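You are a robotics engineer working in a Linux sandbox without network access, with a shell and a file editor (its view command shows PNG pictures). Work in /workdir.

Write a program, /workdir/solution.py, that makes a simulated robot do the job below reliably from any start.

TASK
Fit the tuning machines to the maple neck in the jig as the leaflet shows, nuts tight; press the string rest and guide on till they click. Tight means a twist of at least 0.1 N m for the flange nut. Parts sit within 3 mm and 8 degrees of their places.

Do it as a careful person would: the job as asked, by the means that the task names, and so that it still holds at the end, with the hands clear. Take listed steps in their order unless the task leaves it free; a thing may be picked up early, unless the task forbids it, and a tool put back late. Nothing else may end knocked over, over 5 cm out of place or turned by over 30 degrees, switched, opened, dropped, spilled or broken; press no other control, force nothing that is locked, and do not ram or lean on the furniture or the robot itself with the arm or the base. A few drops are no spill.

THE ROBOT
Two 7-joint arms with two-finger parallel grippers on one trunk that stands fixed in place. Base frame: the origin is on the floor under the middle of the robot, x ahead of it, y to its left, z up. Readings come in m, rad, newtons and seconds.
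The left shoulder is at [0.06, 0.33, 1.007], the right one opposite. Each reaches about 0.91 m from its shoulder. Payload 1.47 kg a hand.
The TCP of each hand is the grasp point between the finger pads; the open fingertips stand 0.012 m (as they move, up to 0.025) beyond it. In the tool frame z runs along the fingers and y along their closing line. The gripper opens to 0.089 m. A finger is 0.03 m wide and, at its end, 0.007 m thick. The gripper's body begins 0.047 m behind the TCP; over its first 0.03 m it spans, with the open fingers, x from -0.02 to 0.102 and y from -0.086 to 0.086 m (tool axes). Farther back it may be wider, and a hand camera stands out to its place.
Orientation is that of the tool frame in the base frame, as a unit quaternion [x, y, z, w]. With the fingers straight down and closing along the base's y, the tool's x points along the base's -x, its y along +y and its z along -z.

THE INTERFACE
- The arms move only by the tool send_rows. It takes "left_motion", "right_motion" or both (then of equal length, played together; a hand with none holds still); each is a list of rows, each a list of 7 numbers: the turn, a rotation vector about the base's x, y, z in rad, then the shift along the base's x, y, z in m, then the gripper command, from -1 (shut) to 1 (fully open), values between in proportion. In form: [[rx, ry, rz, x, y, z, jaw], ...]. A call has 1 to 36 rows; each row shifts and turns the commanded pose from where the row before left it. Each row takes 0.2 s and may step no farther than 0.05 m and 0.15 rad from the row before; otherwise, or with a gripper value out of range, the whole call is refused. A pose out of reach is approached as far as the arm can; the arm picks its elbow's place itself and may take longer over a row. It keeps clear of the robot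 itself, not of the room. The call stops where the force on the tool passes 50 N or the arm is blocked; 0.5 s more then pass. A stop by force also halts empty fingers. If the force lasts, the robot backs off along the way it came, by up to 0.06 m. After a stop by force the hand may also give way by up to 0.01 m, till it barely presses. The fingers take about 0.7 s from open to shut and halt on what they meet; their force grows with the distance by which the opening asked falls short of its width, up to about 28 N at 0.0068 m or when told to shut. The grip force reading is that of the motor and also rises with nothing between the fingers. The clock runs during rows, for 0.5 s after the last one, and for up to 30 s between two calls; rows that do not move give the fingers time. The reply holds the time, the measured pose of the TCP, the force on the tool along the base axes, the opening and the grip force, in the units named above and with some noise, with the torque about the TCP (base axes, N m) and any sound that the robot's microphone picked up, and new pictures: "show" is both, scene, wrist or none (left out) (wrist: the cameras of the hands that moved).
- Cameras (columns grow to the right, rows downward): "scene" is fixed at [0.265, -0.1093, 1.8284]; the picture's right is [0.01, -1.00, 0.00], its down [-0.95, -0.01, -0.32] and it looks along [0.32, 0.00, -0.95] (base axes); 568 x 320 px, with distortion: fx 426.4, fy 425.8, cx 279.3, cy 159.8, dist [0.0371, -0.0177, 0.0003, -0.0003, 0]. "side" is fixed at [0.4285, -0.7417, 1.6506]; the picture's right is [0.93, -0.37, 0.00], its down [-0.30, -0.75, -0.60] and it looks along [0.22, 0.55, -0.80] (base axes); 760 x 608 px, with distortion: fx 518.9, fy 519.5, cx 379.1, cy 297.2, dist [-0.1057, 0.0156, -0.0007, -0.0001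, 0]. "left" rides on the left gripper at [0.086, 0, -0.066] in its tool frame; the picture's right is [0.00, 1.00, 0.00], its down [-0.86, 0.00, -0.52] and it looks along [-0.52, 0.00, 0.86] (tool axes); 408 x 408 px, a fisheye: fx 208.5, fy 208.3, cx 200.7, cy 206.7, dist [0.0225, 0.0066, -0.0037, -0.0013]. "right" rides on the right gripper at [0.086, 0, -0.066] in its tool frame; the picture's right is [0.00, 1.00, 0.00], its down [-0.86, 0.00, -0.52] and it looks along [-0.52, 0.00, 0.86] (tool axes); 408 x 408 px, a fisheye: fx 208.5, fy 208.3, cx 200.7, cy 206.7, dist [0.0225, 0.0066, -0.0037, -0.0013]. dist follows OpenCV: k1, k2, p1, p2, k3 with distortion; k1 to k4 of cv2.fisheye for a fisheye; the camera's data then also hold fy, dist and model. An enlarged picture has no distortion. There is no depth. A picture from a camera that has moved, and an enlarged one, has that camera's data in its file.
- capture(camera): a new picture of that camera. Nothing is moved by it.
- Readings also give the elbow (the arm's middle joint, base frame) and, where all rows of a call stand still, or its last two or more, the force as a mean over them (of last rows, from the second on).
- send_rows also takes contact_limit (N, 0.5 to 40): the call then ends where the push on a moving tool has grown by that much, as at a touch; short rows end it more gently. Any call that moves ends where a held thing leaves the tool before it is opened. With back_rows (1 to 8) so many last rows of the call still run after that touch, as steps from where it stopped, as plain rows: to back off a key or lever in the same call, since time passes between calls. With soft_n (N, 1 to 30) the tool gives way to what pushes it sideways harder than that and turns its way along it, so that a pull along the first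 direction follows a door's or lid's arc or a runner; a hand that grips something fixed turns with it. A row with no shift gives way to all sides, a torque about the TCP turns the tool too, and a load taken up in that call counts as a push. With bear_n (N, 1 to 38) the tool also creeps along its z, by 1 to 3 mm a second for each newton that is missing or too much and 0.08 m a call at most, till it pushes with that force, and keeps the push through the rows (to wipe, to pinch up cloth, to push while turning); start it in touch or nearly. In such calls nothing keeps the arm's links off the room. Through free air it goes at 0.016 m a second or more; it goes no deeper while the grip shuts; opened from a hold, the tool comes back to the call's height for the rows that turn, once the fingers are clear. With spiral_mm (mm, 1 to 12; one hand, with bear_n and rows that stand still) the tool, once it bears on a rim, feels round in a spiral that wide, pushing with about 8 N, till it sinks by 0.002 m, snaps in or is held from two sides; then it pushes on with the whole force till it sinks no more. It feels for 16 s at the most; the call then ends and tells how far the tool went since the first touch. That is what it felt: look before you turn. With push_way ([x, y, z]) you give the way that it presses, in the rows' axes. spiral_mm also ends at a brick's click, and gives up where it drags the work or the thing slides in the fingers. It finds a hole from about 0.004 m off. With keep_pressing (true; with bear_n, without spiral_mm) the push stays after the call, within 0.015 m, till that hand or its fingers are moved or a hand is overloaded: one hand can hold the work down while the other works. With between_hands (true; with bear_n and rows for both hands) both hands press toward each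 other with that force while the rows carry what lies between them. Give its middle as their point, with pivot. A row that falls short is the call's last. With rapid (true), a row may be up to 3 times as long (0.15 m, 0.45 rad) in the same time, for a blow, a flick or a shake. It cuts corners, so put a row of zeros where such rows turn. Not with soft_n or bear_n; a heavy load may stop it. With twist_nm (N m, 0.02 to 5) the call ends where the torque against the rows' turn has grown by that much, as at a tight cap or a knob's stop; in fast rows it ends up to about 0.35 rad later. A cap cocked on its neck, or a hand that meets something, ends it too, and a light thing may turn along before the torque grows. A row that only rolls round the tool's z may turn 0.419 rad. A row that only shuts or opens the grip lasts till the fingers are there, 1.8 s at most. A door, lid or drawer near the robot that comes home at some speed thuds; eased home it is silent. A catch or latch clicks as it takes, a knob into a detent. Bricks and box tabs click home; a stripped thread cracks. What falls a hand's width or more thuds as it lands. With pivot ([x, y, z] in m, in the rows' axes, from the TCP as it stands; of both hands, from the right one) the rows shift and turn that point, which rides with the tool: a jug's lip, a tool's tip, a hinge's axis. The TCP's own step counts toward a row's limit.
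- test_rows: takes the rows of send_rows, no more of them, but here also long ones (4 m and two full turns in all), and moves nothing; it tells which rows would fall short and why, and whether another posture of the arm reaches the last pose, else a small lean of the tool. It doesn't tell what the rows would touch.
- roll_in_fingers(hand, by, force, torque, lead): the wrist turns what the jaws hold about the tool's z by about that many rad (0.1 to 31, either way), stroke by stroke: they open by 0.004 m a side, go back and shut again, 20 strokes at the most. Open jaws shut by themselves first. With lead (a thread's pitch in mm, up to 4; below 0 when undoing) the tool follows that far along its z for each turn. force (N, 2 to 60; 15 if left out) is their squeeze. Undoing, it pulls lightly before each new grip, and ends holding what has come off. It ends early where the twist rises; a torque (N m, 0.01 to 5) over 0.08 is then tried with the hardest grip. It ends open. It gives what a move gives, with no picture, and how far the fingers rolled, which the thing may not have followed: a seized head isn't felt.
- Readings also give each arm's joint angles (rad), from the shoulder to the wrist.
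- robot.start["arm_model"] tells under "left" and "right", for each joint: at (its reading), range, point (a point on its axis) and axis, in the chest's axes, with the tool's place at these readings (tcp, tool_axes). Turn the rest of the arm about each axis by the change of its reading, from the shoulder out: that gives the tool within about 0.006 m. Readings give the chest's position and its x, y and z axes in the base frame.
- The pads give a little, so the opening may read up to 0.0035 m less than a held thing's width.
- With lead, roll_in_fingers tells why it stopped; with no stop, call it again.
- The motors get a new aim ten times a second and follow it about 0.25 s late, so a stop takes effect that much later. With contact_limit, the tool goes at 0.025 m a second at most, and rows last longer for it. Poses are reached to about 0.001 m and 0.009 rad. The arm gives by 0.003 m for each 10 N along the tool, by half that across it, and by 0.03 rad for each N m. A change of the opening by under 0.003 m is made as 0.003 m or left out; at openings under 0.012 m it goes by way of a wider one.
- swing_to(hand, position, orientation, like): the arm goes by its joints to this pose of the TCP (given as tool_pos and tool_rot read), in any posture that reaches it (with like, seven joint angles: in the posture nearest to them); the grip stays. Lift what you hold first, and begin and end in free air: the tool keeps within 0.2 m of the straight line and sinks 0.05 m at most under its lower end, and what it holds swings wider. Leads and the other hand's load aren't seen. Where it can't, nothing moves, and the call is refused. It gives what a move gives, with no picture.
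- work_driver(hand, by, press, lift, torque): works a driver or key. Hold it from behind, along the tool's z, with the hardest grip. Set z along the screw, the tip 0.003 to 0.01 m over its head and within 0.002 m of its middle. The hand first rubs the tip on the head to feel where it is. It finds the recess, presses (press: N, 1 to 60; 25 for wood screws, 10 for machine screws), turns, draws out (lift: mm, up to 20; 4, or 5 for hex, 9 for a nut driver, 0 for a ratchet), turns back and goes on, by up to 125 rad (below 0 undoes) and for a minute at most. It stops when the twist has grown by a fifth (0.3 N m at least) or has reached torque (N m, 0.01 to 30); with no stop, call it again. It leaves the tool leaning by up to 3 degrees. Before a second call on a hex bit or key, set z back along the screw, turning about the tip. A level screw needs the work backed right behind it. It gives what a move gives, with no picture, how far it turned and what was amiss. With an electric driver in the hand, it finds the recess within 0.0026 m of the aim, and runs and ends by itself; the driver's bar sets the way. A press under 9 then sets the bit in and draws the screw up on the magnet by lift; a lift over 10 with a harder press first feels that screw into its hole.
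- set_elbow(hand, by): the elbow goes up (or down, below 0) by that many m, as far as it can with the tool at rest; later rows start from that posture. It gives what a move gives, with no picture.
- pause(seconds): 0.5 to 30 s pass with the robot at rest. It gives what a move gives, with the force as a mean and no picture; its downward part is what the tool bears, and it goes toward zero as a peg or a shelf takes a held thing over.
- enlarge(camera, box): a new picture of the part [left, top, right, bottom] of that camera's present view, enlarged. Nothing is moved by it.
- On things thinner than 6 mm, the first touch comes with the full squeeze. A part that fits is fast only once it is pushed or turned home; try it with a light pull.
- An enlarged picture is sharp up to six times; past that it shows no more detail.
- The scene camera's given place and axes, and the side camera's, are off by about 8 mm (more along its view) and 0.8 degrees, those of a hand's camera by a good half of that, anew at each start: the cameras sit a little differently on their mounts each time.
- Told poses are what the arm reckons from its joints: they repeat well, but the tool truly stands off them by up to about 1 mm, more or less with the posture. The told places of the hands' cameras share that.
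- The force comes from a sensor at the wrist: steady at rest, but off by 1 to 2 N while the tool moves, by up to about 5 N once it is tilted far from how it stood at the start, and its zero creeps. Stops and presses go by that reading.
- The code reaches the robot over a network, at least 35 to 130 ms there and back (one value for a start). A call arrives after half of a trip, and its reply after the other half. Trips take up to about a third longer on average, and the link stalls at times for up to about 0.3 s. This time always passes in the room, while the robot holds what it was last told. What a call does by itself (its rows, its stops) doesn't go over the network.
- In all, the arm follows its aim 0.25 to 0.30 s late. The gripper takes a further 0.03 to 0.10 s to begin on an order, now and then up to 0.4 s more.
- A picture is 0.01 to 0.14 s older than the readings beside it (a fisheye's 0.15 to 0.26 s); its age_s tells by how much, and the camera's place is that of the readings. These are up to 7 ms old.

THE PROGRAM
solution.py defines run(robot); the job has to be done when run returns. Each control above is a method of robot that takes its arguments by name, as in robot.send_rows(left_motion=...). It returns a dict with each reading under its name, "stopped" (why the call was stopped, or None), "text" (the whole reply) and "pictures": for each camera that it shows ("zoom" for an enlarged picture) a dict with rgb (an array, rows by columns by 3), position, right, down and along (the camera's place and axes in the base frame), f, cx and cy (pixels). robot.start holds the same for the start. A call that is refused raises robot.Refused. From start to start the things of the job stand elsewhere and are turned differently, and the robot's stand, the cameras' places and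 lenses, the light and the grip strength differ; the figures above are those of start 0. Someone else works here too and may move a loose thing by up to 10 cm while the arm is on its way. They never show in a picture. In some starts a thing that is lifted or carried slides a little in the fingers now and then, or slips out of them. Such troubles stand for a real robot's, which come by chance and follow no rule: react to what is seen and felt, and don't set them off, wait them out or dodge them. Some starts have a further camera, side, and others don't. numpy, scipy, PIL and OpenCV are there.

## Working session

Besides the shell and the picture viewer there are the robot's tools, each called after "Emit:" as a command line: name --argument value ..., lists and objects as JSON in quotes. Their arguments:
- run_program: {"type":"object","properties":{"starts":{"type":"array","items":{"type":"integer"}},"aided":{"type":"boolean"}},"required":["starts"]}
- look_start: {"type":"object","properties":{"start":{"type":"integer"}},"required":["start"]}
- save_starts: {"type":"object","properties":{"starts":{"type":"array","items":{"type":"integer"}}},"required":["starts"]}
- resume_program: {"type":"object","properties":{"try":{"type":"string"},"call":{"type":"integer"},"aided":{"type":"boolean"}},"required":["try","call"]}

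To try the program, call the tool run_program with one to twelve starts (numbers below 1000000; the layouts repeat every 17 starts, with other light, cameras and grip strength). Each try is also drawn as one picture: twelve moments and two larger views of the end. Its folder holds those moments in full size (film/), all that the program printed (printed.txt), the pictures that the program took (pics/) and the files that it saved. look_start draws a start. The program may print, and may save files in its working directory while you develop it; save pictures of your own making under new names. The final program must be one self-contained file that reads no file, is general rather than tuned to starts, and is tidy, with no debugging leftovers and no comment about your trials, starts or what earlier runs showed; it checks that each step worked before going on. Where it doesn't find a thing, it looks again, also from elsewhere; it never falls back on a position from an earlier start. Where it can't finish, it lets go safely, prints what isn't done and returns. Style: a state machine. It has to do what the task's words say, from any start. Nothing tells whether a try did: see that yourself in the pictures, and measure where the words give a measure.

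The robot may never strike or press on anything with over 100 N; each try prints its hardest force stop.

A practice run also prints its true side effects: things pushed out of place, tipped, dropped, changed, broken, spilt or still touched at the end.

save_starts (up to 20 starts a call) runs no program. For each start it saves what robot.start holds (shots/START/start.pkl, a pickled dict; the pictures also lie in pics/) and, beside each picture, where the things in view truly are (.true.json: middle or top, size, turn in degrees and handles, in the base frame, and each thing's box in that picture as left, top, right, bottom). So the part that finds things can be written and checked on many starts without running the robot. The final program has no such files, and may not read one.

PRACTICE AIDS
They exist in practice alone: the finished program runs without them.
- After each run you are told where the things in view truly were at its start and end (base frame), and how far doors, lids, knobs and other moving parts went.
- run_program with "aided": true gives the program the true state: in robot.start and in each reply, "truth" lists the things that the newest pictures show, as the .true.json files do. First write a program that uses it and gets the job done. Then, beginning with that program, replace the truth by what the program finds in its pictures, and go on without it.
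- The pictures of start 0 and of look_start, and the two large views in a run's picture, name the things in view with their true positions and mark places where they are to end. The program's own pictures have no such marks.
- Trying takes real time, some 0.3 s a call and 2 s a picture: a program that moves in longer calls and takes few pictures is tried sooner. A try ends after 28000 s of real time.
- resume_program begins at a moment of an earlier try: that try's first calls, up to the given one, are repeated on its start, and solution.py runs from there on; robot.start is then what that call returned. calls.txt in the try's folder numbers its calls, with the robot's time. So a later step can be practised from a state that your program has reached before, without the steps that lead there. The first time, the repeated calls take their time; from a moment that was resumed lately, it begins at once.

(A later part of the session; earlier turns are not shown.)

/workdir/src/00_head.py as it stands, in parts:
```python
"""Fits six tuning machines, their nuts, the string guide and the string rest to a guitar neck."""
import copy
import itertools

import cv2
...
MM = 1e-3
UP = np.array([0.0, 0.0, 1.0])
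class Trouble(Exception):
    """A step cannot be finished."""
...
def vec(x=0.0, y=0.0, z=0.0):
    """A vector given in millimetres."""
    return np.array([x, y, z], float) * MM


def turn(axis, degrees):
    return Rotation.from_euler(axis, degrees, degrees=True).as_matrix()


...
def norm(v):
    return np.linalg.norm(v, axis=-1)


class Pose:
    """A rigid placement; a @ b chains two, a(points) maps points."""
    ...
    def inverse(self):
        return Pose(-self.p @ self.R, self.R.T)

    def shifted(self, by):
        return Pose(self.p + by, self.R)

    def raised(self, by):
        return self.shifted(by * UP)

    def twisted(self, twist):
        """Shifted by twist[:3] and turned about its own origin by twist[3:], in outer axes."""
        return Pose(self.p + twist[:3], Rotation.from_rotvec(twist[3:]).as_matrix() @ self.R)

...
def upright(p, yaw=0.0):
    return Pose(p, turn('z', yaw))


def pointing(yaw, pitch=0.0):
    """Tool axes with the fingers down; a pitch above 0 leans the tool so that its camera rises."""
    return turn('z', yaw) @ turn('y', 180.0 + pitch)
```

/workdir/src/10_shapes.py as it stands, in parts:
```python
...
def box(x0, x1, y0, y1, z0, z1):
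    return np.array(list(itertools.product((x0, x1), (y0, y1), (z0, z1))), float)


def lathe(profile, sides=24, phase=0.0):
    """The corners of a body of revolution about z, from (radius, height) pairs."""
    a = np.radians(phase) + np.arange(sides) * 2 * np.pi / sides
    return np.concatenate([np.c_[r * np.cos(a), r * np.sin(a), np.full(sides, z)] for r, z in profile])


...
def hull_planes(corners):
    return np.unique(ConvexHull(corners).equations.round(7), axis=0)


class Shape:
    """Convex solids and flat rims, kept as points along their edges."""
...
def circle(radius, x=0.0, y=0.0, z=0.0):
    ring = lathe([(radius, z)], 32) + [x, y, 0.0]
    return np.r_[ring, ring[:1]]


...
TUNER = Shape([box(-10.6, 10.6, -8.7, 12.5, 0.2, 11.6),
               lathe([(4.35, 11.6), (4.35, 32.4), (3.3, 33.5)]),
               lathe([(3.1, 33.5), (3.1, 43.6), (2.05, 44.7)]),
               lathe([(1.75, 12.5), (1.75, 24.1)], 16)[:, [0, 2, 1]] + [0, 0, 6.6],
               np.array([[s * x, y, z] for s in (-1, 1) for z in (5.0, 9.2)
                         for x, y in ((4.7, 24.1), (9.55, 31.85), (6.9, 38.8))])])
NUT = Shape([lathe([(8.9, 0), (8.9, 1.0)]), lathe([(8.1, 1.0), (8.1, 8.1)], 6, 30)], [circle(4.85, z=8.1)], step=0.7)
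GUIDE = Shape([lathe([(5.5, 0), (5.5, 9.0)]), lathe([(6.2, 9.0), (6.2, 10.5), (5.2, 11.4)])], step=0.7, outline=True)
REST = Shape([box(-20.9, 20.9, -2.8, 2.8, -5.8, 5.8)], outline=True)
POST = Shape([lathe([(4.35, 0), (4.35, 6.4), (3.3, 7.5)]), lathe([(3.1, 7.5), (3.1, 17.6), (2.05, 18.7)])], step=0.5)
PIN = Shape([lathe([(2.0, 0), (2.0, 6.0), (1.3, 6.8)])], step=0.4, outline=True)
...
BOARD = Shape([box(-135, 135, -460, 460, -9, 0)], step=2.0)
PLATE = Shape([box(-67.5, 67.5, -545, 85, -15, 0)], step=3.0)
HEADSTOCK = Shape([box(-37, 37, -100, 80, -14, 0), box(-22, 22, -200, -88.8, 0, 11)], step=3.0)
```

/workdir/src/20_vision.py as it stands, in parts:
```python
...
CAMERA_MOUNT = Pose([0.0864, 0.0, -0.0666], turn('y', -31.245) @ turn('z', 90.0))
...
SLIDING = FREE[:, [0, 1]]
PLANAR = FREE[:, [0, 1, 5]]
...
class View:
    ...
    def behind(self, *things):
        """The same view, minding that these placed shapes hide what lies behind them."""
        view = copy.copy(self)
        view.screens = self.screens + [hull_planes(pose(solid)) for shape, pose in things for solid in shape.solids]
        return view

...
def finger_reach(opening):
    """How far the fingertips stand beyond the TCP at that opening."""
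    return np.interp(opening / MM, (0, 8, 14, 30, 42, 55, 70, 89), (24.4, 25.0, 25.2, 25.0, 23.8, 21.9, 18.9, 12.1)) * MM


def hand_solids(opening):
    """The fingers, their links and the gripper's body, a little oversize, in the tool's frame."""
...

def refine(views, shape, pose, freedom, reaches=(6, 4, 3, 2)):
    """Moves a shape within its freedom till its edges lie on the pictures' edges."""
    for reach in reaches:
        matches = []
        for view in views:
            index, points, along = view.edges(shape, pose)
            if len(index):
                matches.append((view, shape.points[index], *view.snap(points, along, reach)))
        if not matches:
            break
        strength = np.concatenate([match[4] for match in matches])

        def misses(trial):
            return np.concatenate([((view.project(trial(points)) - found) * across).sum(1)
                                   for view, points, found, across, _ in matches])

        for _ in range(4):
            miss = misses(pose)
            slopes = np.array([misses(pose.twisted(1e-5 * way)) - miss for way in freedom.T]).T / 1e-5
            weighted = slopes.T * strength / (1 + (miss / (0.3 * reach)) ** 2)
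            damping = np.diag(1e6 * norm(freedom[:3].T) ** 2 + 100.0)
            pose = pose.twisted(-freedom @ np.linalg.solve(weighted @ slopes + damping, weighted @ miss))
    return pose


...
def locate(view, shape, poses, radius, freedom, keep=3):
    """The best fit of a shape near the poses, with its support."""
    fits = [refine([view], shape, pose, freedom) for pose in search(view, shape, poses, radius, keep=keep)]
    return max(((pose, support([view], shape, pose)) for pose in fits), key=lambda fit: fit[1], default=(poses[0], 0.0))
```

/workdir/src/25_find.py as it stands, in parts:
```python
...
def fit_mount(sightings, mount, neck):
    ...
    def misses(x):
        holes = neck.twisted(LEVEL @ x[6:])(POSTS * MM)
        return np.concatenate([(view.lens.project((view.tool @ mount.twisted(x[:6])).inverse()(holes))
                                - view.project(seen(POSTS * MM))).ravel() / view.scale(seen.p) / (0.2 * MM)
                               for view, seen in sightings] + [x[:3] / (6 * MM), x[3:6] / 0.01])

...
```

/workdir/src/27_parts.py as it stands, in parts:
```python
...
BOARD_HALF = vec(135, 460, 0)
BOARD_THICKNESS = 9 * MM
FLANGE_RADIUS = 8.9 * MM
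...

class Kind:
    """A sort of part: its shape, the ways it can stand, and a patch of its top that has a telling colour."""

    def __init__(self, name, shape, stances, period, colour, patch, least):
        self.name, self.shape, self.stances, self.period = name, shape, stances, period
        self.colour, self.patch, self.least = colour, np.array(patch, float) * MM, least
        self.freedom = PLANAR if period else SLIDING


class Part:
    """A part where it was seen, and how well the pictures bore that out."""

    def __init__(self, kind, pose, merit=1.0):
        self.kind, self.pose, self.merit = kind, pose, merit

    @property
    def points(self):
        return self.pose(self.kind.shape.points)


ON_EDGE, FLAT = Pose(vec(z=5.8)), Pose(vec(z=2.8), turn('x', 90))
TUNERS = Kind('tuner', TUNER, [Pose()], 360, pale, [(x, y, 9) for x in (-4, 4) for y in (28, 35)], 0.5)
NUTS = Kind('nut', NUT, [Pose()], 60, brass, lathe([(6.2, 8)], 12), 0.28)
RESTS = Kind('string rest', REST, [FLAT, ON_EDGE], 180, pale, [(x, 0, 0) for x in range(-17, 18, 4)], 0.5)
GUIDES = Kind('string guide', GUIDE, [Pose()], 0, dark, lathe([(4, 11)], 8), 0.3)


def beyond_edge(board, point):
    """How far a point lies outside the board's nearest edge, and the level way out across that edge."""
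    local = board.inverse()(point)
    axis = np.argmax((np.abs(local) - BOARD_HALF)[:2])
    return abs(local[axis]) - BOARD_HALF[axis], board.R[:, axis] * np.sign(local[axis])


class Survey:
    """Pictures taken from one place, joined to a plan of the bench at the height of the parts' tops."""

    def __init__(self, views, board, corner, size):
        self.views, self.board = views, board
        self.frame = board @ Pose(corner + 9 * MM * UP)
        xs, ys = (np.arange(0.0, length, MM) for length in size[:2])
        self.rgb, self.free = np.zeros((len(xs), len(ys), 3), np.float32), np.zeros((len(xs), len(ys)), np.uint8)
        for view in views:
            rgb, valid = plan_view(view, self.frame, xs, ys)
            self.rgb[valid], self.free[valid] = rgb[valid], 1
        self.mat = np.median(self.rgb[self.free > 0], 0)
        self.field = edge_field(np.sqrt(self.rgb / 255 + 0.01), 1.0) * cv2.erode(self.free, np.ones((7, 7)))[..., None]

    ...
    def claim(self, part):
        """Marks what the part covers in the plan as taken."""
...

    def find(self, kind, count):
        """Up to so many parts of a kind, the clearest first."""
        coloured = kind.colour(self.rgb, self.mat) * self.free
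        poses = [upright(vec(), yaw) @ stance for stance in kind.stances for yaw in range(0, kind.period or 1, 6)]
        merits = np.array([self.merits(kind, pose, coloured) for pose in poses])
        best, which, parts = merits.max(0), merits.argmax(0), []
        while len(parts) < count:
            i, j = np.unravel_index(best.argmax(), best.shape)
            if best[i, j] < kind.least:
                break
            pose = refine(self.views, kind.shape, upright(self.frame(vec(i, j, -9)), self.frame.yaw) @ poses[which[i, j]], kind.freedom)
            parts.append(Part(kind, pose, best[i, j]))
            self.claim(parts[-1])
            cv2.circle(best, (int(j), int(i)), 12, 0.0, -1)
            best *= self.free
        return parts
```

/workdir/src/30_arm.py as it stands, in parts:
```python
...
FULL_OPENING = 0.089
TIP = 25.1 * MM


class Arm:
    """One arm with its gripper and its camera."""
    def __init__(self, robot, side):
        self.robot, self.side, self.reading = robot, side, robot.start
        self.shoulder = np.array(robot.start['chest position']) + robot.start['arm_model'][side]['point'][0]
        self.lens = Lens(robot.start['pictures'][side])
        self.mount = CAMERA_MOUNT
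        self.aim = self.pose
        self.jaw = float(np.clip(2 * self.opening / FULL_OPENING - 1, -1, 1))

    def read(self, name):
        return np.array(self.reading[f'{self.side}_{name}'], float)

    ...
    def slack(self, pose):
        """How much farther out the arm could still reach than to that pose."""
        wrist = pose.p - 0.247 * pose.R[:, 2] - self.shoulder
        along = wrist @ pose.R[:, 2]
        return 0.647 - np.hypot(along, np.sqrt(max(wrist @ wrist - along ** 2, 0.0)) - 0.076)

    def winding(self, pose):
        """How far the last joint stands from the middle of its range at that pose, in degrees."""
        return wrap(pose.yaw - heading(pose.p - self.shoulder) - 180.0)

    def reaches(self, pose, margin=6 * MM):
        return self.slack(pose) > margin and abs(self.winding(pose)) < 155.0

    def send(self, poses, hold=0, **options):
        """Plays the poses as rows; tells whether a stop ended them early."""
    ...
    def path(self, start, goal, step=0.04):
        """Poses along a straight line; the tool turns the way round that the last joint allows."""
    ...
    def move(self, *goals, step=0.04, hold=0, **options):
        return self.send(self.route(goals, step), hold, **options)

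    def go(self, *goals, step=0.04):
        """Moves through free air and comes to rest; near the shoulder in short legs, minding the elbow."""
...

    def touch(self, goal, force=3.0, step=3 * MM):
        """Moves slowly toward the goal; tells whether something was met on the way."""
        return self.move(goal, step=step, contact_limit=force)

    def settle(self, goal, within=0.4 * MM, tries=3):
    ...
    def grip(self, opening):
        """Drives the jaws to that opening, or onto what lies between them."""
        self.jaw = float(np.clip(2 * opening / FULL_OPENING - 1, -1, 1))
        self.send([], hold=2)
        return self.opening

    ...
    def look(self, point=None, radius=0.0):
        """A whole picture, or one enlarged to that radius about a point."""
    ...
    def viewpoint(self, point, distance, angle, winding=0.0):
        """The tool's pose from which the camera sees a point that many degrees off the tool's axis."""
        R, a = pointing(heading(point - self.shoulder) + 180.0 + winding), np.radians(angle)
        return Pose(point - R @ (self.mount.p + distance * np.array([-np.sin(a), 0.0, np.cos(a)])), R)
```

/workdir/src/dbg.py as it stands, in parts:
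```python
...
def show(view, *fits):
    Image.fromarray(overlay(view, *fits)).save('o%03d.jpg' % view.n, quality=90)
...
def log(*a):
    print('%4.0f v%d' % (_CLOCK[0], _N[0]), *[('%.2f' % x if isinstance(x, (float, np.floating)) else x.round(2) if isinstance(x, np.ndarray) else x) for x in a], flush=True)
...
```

View /tmp/m.jpg

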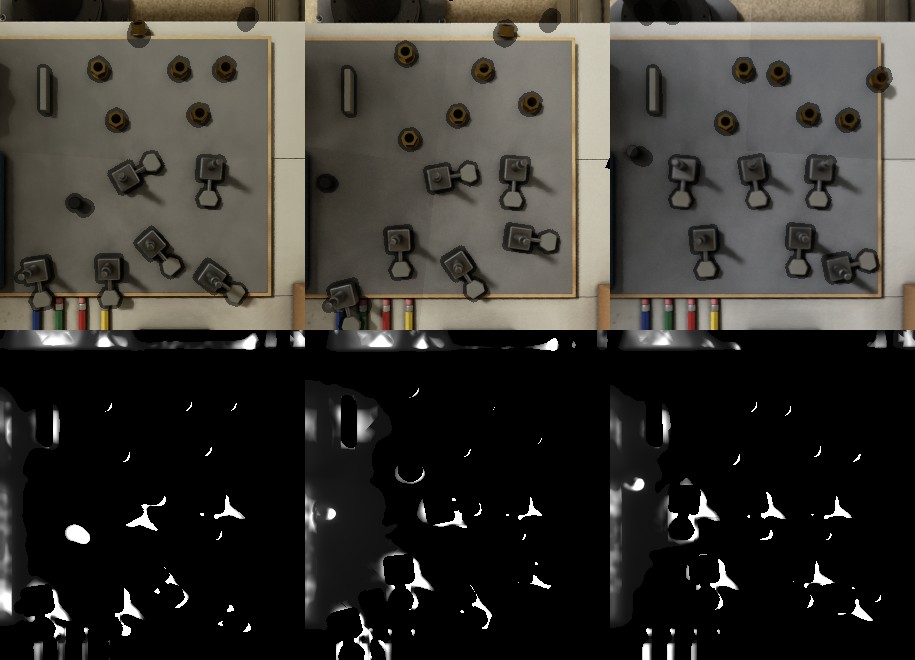

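```bash
cd /workdir && python3 - <<'E'
s=open('src/10_shapes.py').read()
s=s.replace("REST = Shape([box(-20.9, 20.9, -2.8, 2.8, -5.8, 5.8)], outline=True)\n","REST = Shape([box(-20.9, 20.9, -2.8, 2.8, 0, 11.6)], outline=True)\nFLAT_REST = Shape([box(-20.9, 20.9, -5.8, 5.8, 0, 5.6)], outline=True)\n")
open('src/10_shapes.py','w').write(s)

s=open('src/25_find.py').read()
s=s.replace("[x[:3] / (6 * MM), x[3:6] / 0.01])","[x[:3] / vec(6, 6, 1), x[3:6] / 0.01])")
open('src/25_find.py','w').write(s)

s=open('src/27_parts.py').read()
a=s.index('class Kind'); b=s.index('def beyond_edge')
s=s[:a]+'''class Kind:
    """A sort of part: its shape, its period about z, a patch of its top with a telling colour, and how it is gripped."""

    def __init__(self, name, shape, period, colour, patch, least, width, opening, height):
        self.name, self.shape, self.period = name, shape, period
        self.colour, self.patch, self.least = colour, np.array(patch, float) * MM, least
        self.width, self.opening, self.height = width * MM, opening * MM, height * MM
        self.freedom = PLANAR if period else SLIDING
        self.middle = (shape.points.min(0) + shape.points.max(0)) / 2
        self.radius = norm(shape.points - self.middle).max()

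    def hold(self, yaw, pitch=0.0, offset=0.0):
        """The tool's pose in the part's frame; leaning fingers take the part by their lower corner."""
        R, side = pointing(0.0, pitch), np.copysign(1.0, pitch)
        inset = np.clip(1.2 / np.tan(np.radians(abs(pitch) + 1e-6)), 5.0, 15.0)
        corner = R @ (vec(-15.0 * side) + finger_reach(self.width) * UP)
        return upright(vec(), yaw) @ Pose(vec(inset * side + offset) + self.height * UP - corner, R)

    def holds(self, yaws, pitches=(0, 8, 16, 24, 28, -8, -16), offsets=()):
        """Ways to hold the part, each with a measure of how awkward it is."""
        ways = [(pitch, 0.0) for pitch in pitches] + [(0, offset) for offset in offsets]
        return [(self.hold(yaw, pitch, offset), max(pitch, -1.5 * pitch) / 6 + abs(offset) / 5)
                for yaw in yaws for pitch, offset in ways]


class Part:
    """A part where it was seen, and how well the pictures bore that out."""

    def __init__(self, kind, pose, merit=1.0):
        self.kind, self.pose, self.merit = kind, pose, merit

    @property
    def points(self):
        return self.pose(self.kind.shape.points)


BAR = [(x, 0, 5) for x in range(-17, 18, 4)]
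TUNERS = Kind('tuner', TUNER, 360, pale, [(x, y, 9) for x in (-4, 4) for y in (28, 35)], 0.5, 8.7, 18, 13)
NUTS = Kind('nut', NUT, 60, brass, lathe([(6.2, 8)], 12), 0.28, 13.9, 23, 2.3)
RESTS = Kind('string rest', REST, 180, pale, BAR, 0.62, 6.1, 18, 7.0)
FLAT_RESTS = Kind('string rest', FLAT_REST, 180, pale, BAR, 0.62, 42.0, 52, 2.0)
GUIDES = Kind('string guide', GUIDE, 0, dark, lathe([(4, 11)], 8), 0.3, 12.5, 22, 2.3)


'''+s[b:]
s=s.replace("""        self.mat = np.median""","""        spots = corner[:2] + np.stack(np.meshgrid(xs, ys, indexing='ij'), -1)
        self.free[(np.abs(spots) > BOARD_HALF[:2] + 24 * MM).any(-1)] = 0
        self.mat = np.median""")
a=s.index('    def find(self')
s=s[:a]+'''    def find(self, kinds, count):
        """Up to so many parts of these kinds, the clearest first."""
        coloured = kinds[0].colour(self.rgb, self.mat) * self.free
        trials = [(kind, upright(vec(), yaw)) for kind in kinds for yaw in range(0, kind.period or 1, 6)]
        merits = np.array([self.merits(kind, pose, coloured) for kind, pose in trials])
        best, which, parts = merits.max(0), merits.argmax(0), []
        while len(parts) < count:
            i, j = np.unravel_index(best.argmax(), best.shape)
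            kind, pose = trials[which[i, j]]
            if best[i, j] < kind.least:
                break
            pose = refine(self.views, kind.shape, self.frame @ Pose(vec(i, j, -9), pose.R), kind.freedom)
            parts.append(Part(kind, pose, best[i, j]))
            self.claim(parts[-1])
            cv2.circle(best, (int(j), int(i)), 12, 0.0, -1)
            best *= self.free
        return parts


def stances(part, board):
    """The ways in which a surveyed part may really stand: kind, trial poses and their range beyond the board's edge."""
    beyond, out = beyond_edge(board, part.pose.p)
    for kind in (RESTS, FLAT_RESTS) if part.kind in (RESTS, FLAT_RESTS) else (part.kind,):
        yaws = {0: [0], 60: range(0, 60, 10)}.get(kind.period, (-5, 0, 5))
        poses = [part.pose @ upright(vec(), yaw) for yaw in yaws]
        yield kind, poses, (-np.inf, 2 * MM)
        if beyond > -8 * MM:
            yield kind, [pose.raised(-BOARD_THICKNESS) for pose in poses], (4 * MM, np.inf)
        if beyond > -8 * MM and kind is NUTS:
            for tilt in np.radians((31, 37, 43, 49, 55)):
                lean = np.r_[(FLANGE_RADIUS * np.sin(tilt) - BOARD_THICKNESS) * UP, np.cross(UP, out) * tilt]
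                yield kind, [pose.twisted(lean) for pose in poses], (-3 * MM, 11 * MM)


def inspect(view, part, board):
    """What a close picture makes of a surveyed part."""
    fits = [Part(part.kind, part.pose, 0.0)]
    for kind, poses, (low, high) in stances(part, board):
        pose, merit = locate(view.behind((BOARD, board.raised(-1.5 * MM))), kind.shape, poses, 13 * MM, kind.freedom, keep=2)
        if low < beyond_edge(board, pose.p)[0] < high:
            fits.append(Part(kind, pose, merit))
    return max(fits, key=lambda fit: fit.merit)


'''
open('src/27_parts.py','w').write(s)

s=open('src/30_arm.py').read()
s=s.replace("TIP = 25.1 * MM\n","")
s=s.replace('''    def touch(self, goal, force=3.0, step=3 * MM):
        """Moves slowly toward the goal; tells whether something was met on the way."""
        return self.move(goal, step=step, contact_limit=force)
''','''    def touch(self, goal, force=3.0, slow=8 * MM):
        """Moves toward the goal, over the last stretch slowly; tells whether something was met on the way."""
        way = self.aim.p - goal.p
        poses = self.path(self.aim, goal.shifted(way * slow / norm(way)), 4 * MM) if norm(way) > slow else []
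        return self.send(poses + self.path(poses[-1] if poses else self.aim, goal, 1.5 * MM), contact_limit=force)

    def rise(self, by):
        """Draws the tool straight up, from where it really stands."""
        self.aim = Pose(self.pose.p, self.aim.R)
        self.go(self.aim.raised(min(by, 8 * MM)), self.aim.raised(by), step=0.015)

    def clearance(self, pose, opening, points):
        """How near the hand at that pose comes to the points, up to 1 cm."""
        local = pose.inverse()(points[norm(points - pose.p) < 0.15])
        return min([0.01] + [(local @ planes[:, :3].T + planes[:, 3]).max(1).min(initial=0.01) for planes in hand_planes(opening)])
''')
s=s.replace("        self.mount = CAMERA_MOUNT\n","        self.mount = CAMERA_MOUNT\n        self.held = None\n")
open('src/30_arm.py','w').write(s)

s=open('src/20_vision.py').read()
s=s.replace('''def refine(views''','''@functools.lru_cache
def hand_planes(opening):
    """The faces of the hand's solids and of its camera."""
    return [hull_planes(corners) for corners in hand_solids(opening) + [box(30, 106, -20, 20, -100, -47) * MM]]


def refine(views''')
open('src/20_vision.py','w').write(s)
s=open('src/00_head.py').read()
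s=s.replace("import copy\n","import copy\nimport functools\n")
open('src/00_head.py','w').write(s)
E
cat > src/40_bench.py <<'E'
# ---------------------------------------------------------------- the bench

JIG_BESIDE_NECK = Pose(vec(133, 0, -11))
BOARD_UNDER_JIG = Pose(vec(-55, -100, -15))
NECK_ON_JIG = Pose(vec(z=26))
ANY_YAW = range(0, 360, 15)


class Bench:
    """What is known of the things on the bench, and the moves that fetch and put down loose parts."""

    def __init__(self, robot):
        self.left, self.right = Arm(robot, 'left'), Arm(robot, 'right')
        self.neck = self.jig = self.board = None
        self.loose, self.fitted = [], []

    def travel(self, arm, goal):
        arm.travel(goal, self.jig.p[2] + 0.095)

    def park(self, arm):
        if arm is self.left:
            goal = arm.viewpoint(self.board(vec(0, 335, 0)), 0.30, 8)
        else:
            goal = Pose(self.jig(vec(-100, -330, 250)), pointing(180))
        if norm(goal.p - arm.pose.p) > 5 * MM:
            self.travel(arm, goal)

    def use(self, arm):
        """Gets the other arm out of this one's way."""
        self.park(self.right if arm is self.left else self.left)
        return arm

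    def hand_for(self, pose):
        """The left arm if it reaches the pose with ease, else whichever reaches it better."""
        return self.use(max(self.left, self.right, key=lambda arm: min(arm.slack(pose.raised(0.04)), 12 * MM)))

    def count(self, kind):
        return sum(part.kind is kind for part in self.fitted)

    def survey(self):
        """Looks over the end of the board where the loose parts lie."""
        self.park(self.use(self.left))
        views = [self.left.look(self.board(vec(x, y, 0)), 0.097) for x in (-75, 75) for y in (260, 410)]
        survey = Survey(views, self.board, vec(-165, 185, 0), vec(330, 305, 0))
        self.loose = (survey.find([TUNERS], 6 - self.count(TUNERS)) + survey.find([NUTS], 6 - self.count(NUTS))
                      + survey.find([RESTS, FLAT_RESTS], 1 - self.count(RESTS)) + survey.find([GUIDES], 3))
        log('survey', [sum(p.kind is k for p in self.loose) for k in (TUNERS, NUTS, RESTS, FLAT_RESTS, GUIDES)])

    def obstacles(self, but=None):
        things = [(BOARD, self.board), (PLATE, self.jig), (HEADSTOCK, self.neck)]
        return np.concatenate([pose(shape.points) for shape, pose in things]
                              + [part.points[::3] for part in self.loose + self.fitted if part is not but])

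    def effort(self, arm, kind, tool, points):
        """How awkward it is for the arm to open its jaws at that pose; infinite if it cannot."""
        if not (arm.reaches(tool) and arm.reaches(tool.raised(0.08))):
            return np.inf
        room = arm.clearance(tool, kind.opening, points) - 0.6 * MM
        return (arm.winding(tool) / 110) ** 2 + 2 * MM / room if room > 0 else np.inf

    def choose(self, arm, part, holds, places=()):
        """The effort, the hold and the place with which the arm best takes the part to one of the places."""
        best, points = (np.inf, None, None), self.obstacles(but=part)
        near = [points[norm(points - pose.p) < 0.13] for pose in (part.pose, *places[:1])]
        for hold, cost in sorted(holds, key=lambda entry: entry[1]):
            if cost < best[0]:
                cost += self.effort(arm, part.kind, part.pose @ hold, near[0])
            if cost < best[0]:
                ends = [(cost + self.effort(arm, part.kind, place @ hold, near[1]), hold, place) for place in places]
                best = min(best, *ends or [(cost, hold, None)], key=lambda entry: entry[0])
        return best

    def pick_out(self, kinds, holds, places=()):
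        """Surveys the loose parts and returns the handiest of these kinds, as a close look shows it."""
        self.survey()
        arm = self.left
        parts = [part for part in self.loose if part.kind in kinds]
        if len(kinds) == 1 and kinds[0].period:
            parts.sort(key=lambda part: self.choose(arm, part, holds, places)[0] - 5 * part.merit)
        for part in parts:
            arm.grip(part.kind.opening)
            looks = [Pose(part.pose.p + vec(z=50), pointing(arm.facing(part.pose.p))) @ Pose(R=turn('x', 180)) @ Pose()]
            hover = [part.pose.raised(0.05) @ part.kind.hold(arm.facing(part.pose.p) - part.pose.yaw, pitch) for pitch in (0, 10, 20, 30)]
            self.travel(arm, next((pose for pose in hover if arm.reaches(pose.raised(0.03))), hover[-1]))
            view = arm.look(part.pose(part.kind.middle), part.kind.radius + 14 * MM)
            seen = inspect(view, part, self.board)
            log('inspect', seen.kind.name, 'flat' * (seen.kind is FLAT_RESTS), part.merit, seen.merit, self.board.inverse() @ seen.pose); show(view, (seen.kind.shape, seen.pose))
            if seen.merit > 0.42:
                self.loose = [other for other in self.loose if norm(other.pose.p - seen.pose.p) > 14 * MM and other is not part] + [seen]
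                return seen
            break
        raise Trouble(f'no {kinds[0].name} is to be seen')
E
grep -n "facing" src/*.py | head -3
```

```text
src/40_bench.py:82:            looks = [Pose(part.pose.p + vec(z=50), pointing(arm.facing(part.pose.p))) @ Pose(R=turn('x', 180)) @ Pose()]
src/40_bench.py:83:            hover = [part.pose.raised(0.05) @ part.kind.hold(arm.facing(part.pose.p) - part.pose.yaw, pitch) for pitch in (0, 10, 20, 30)]
```

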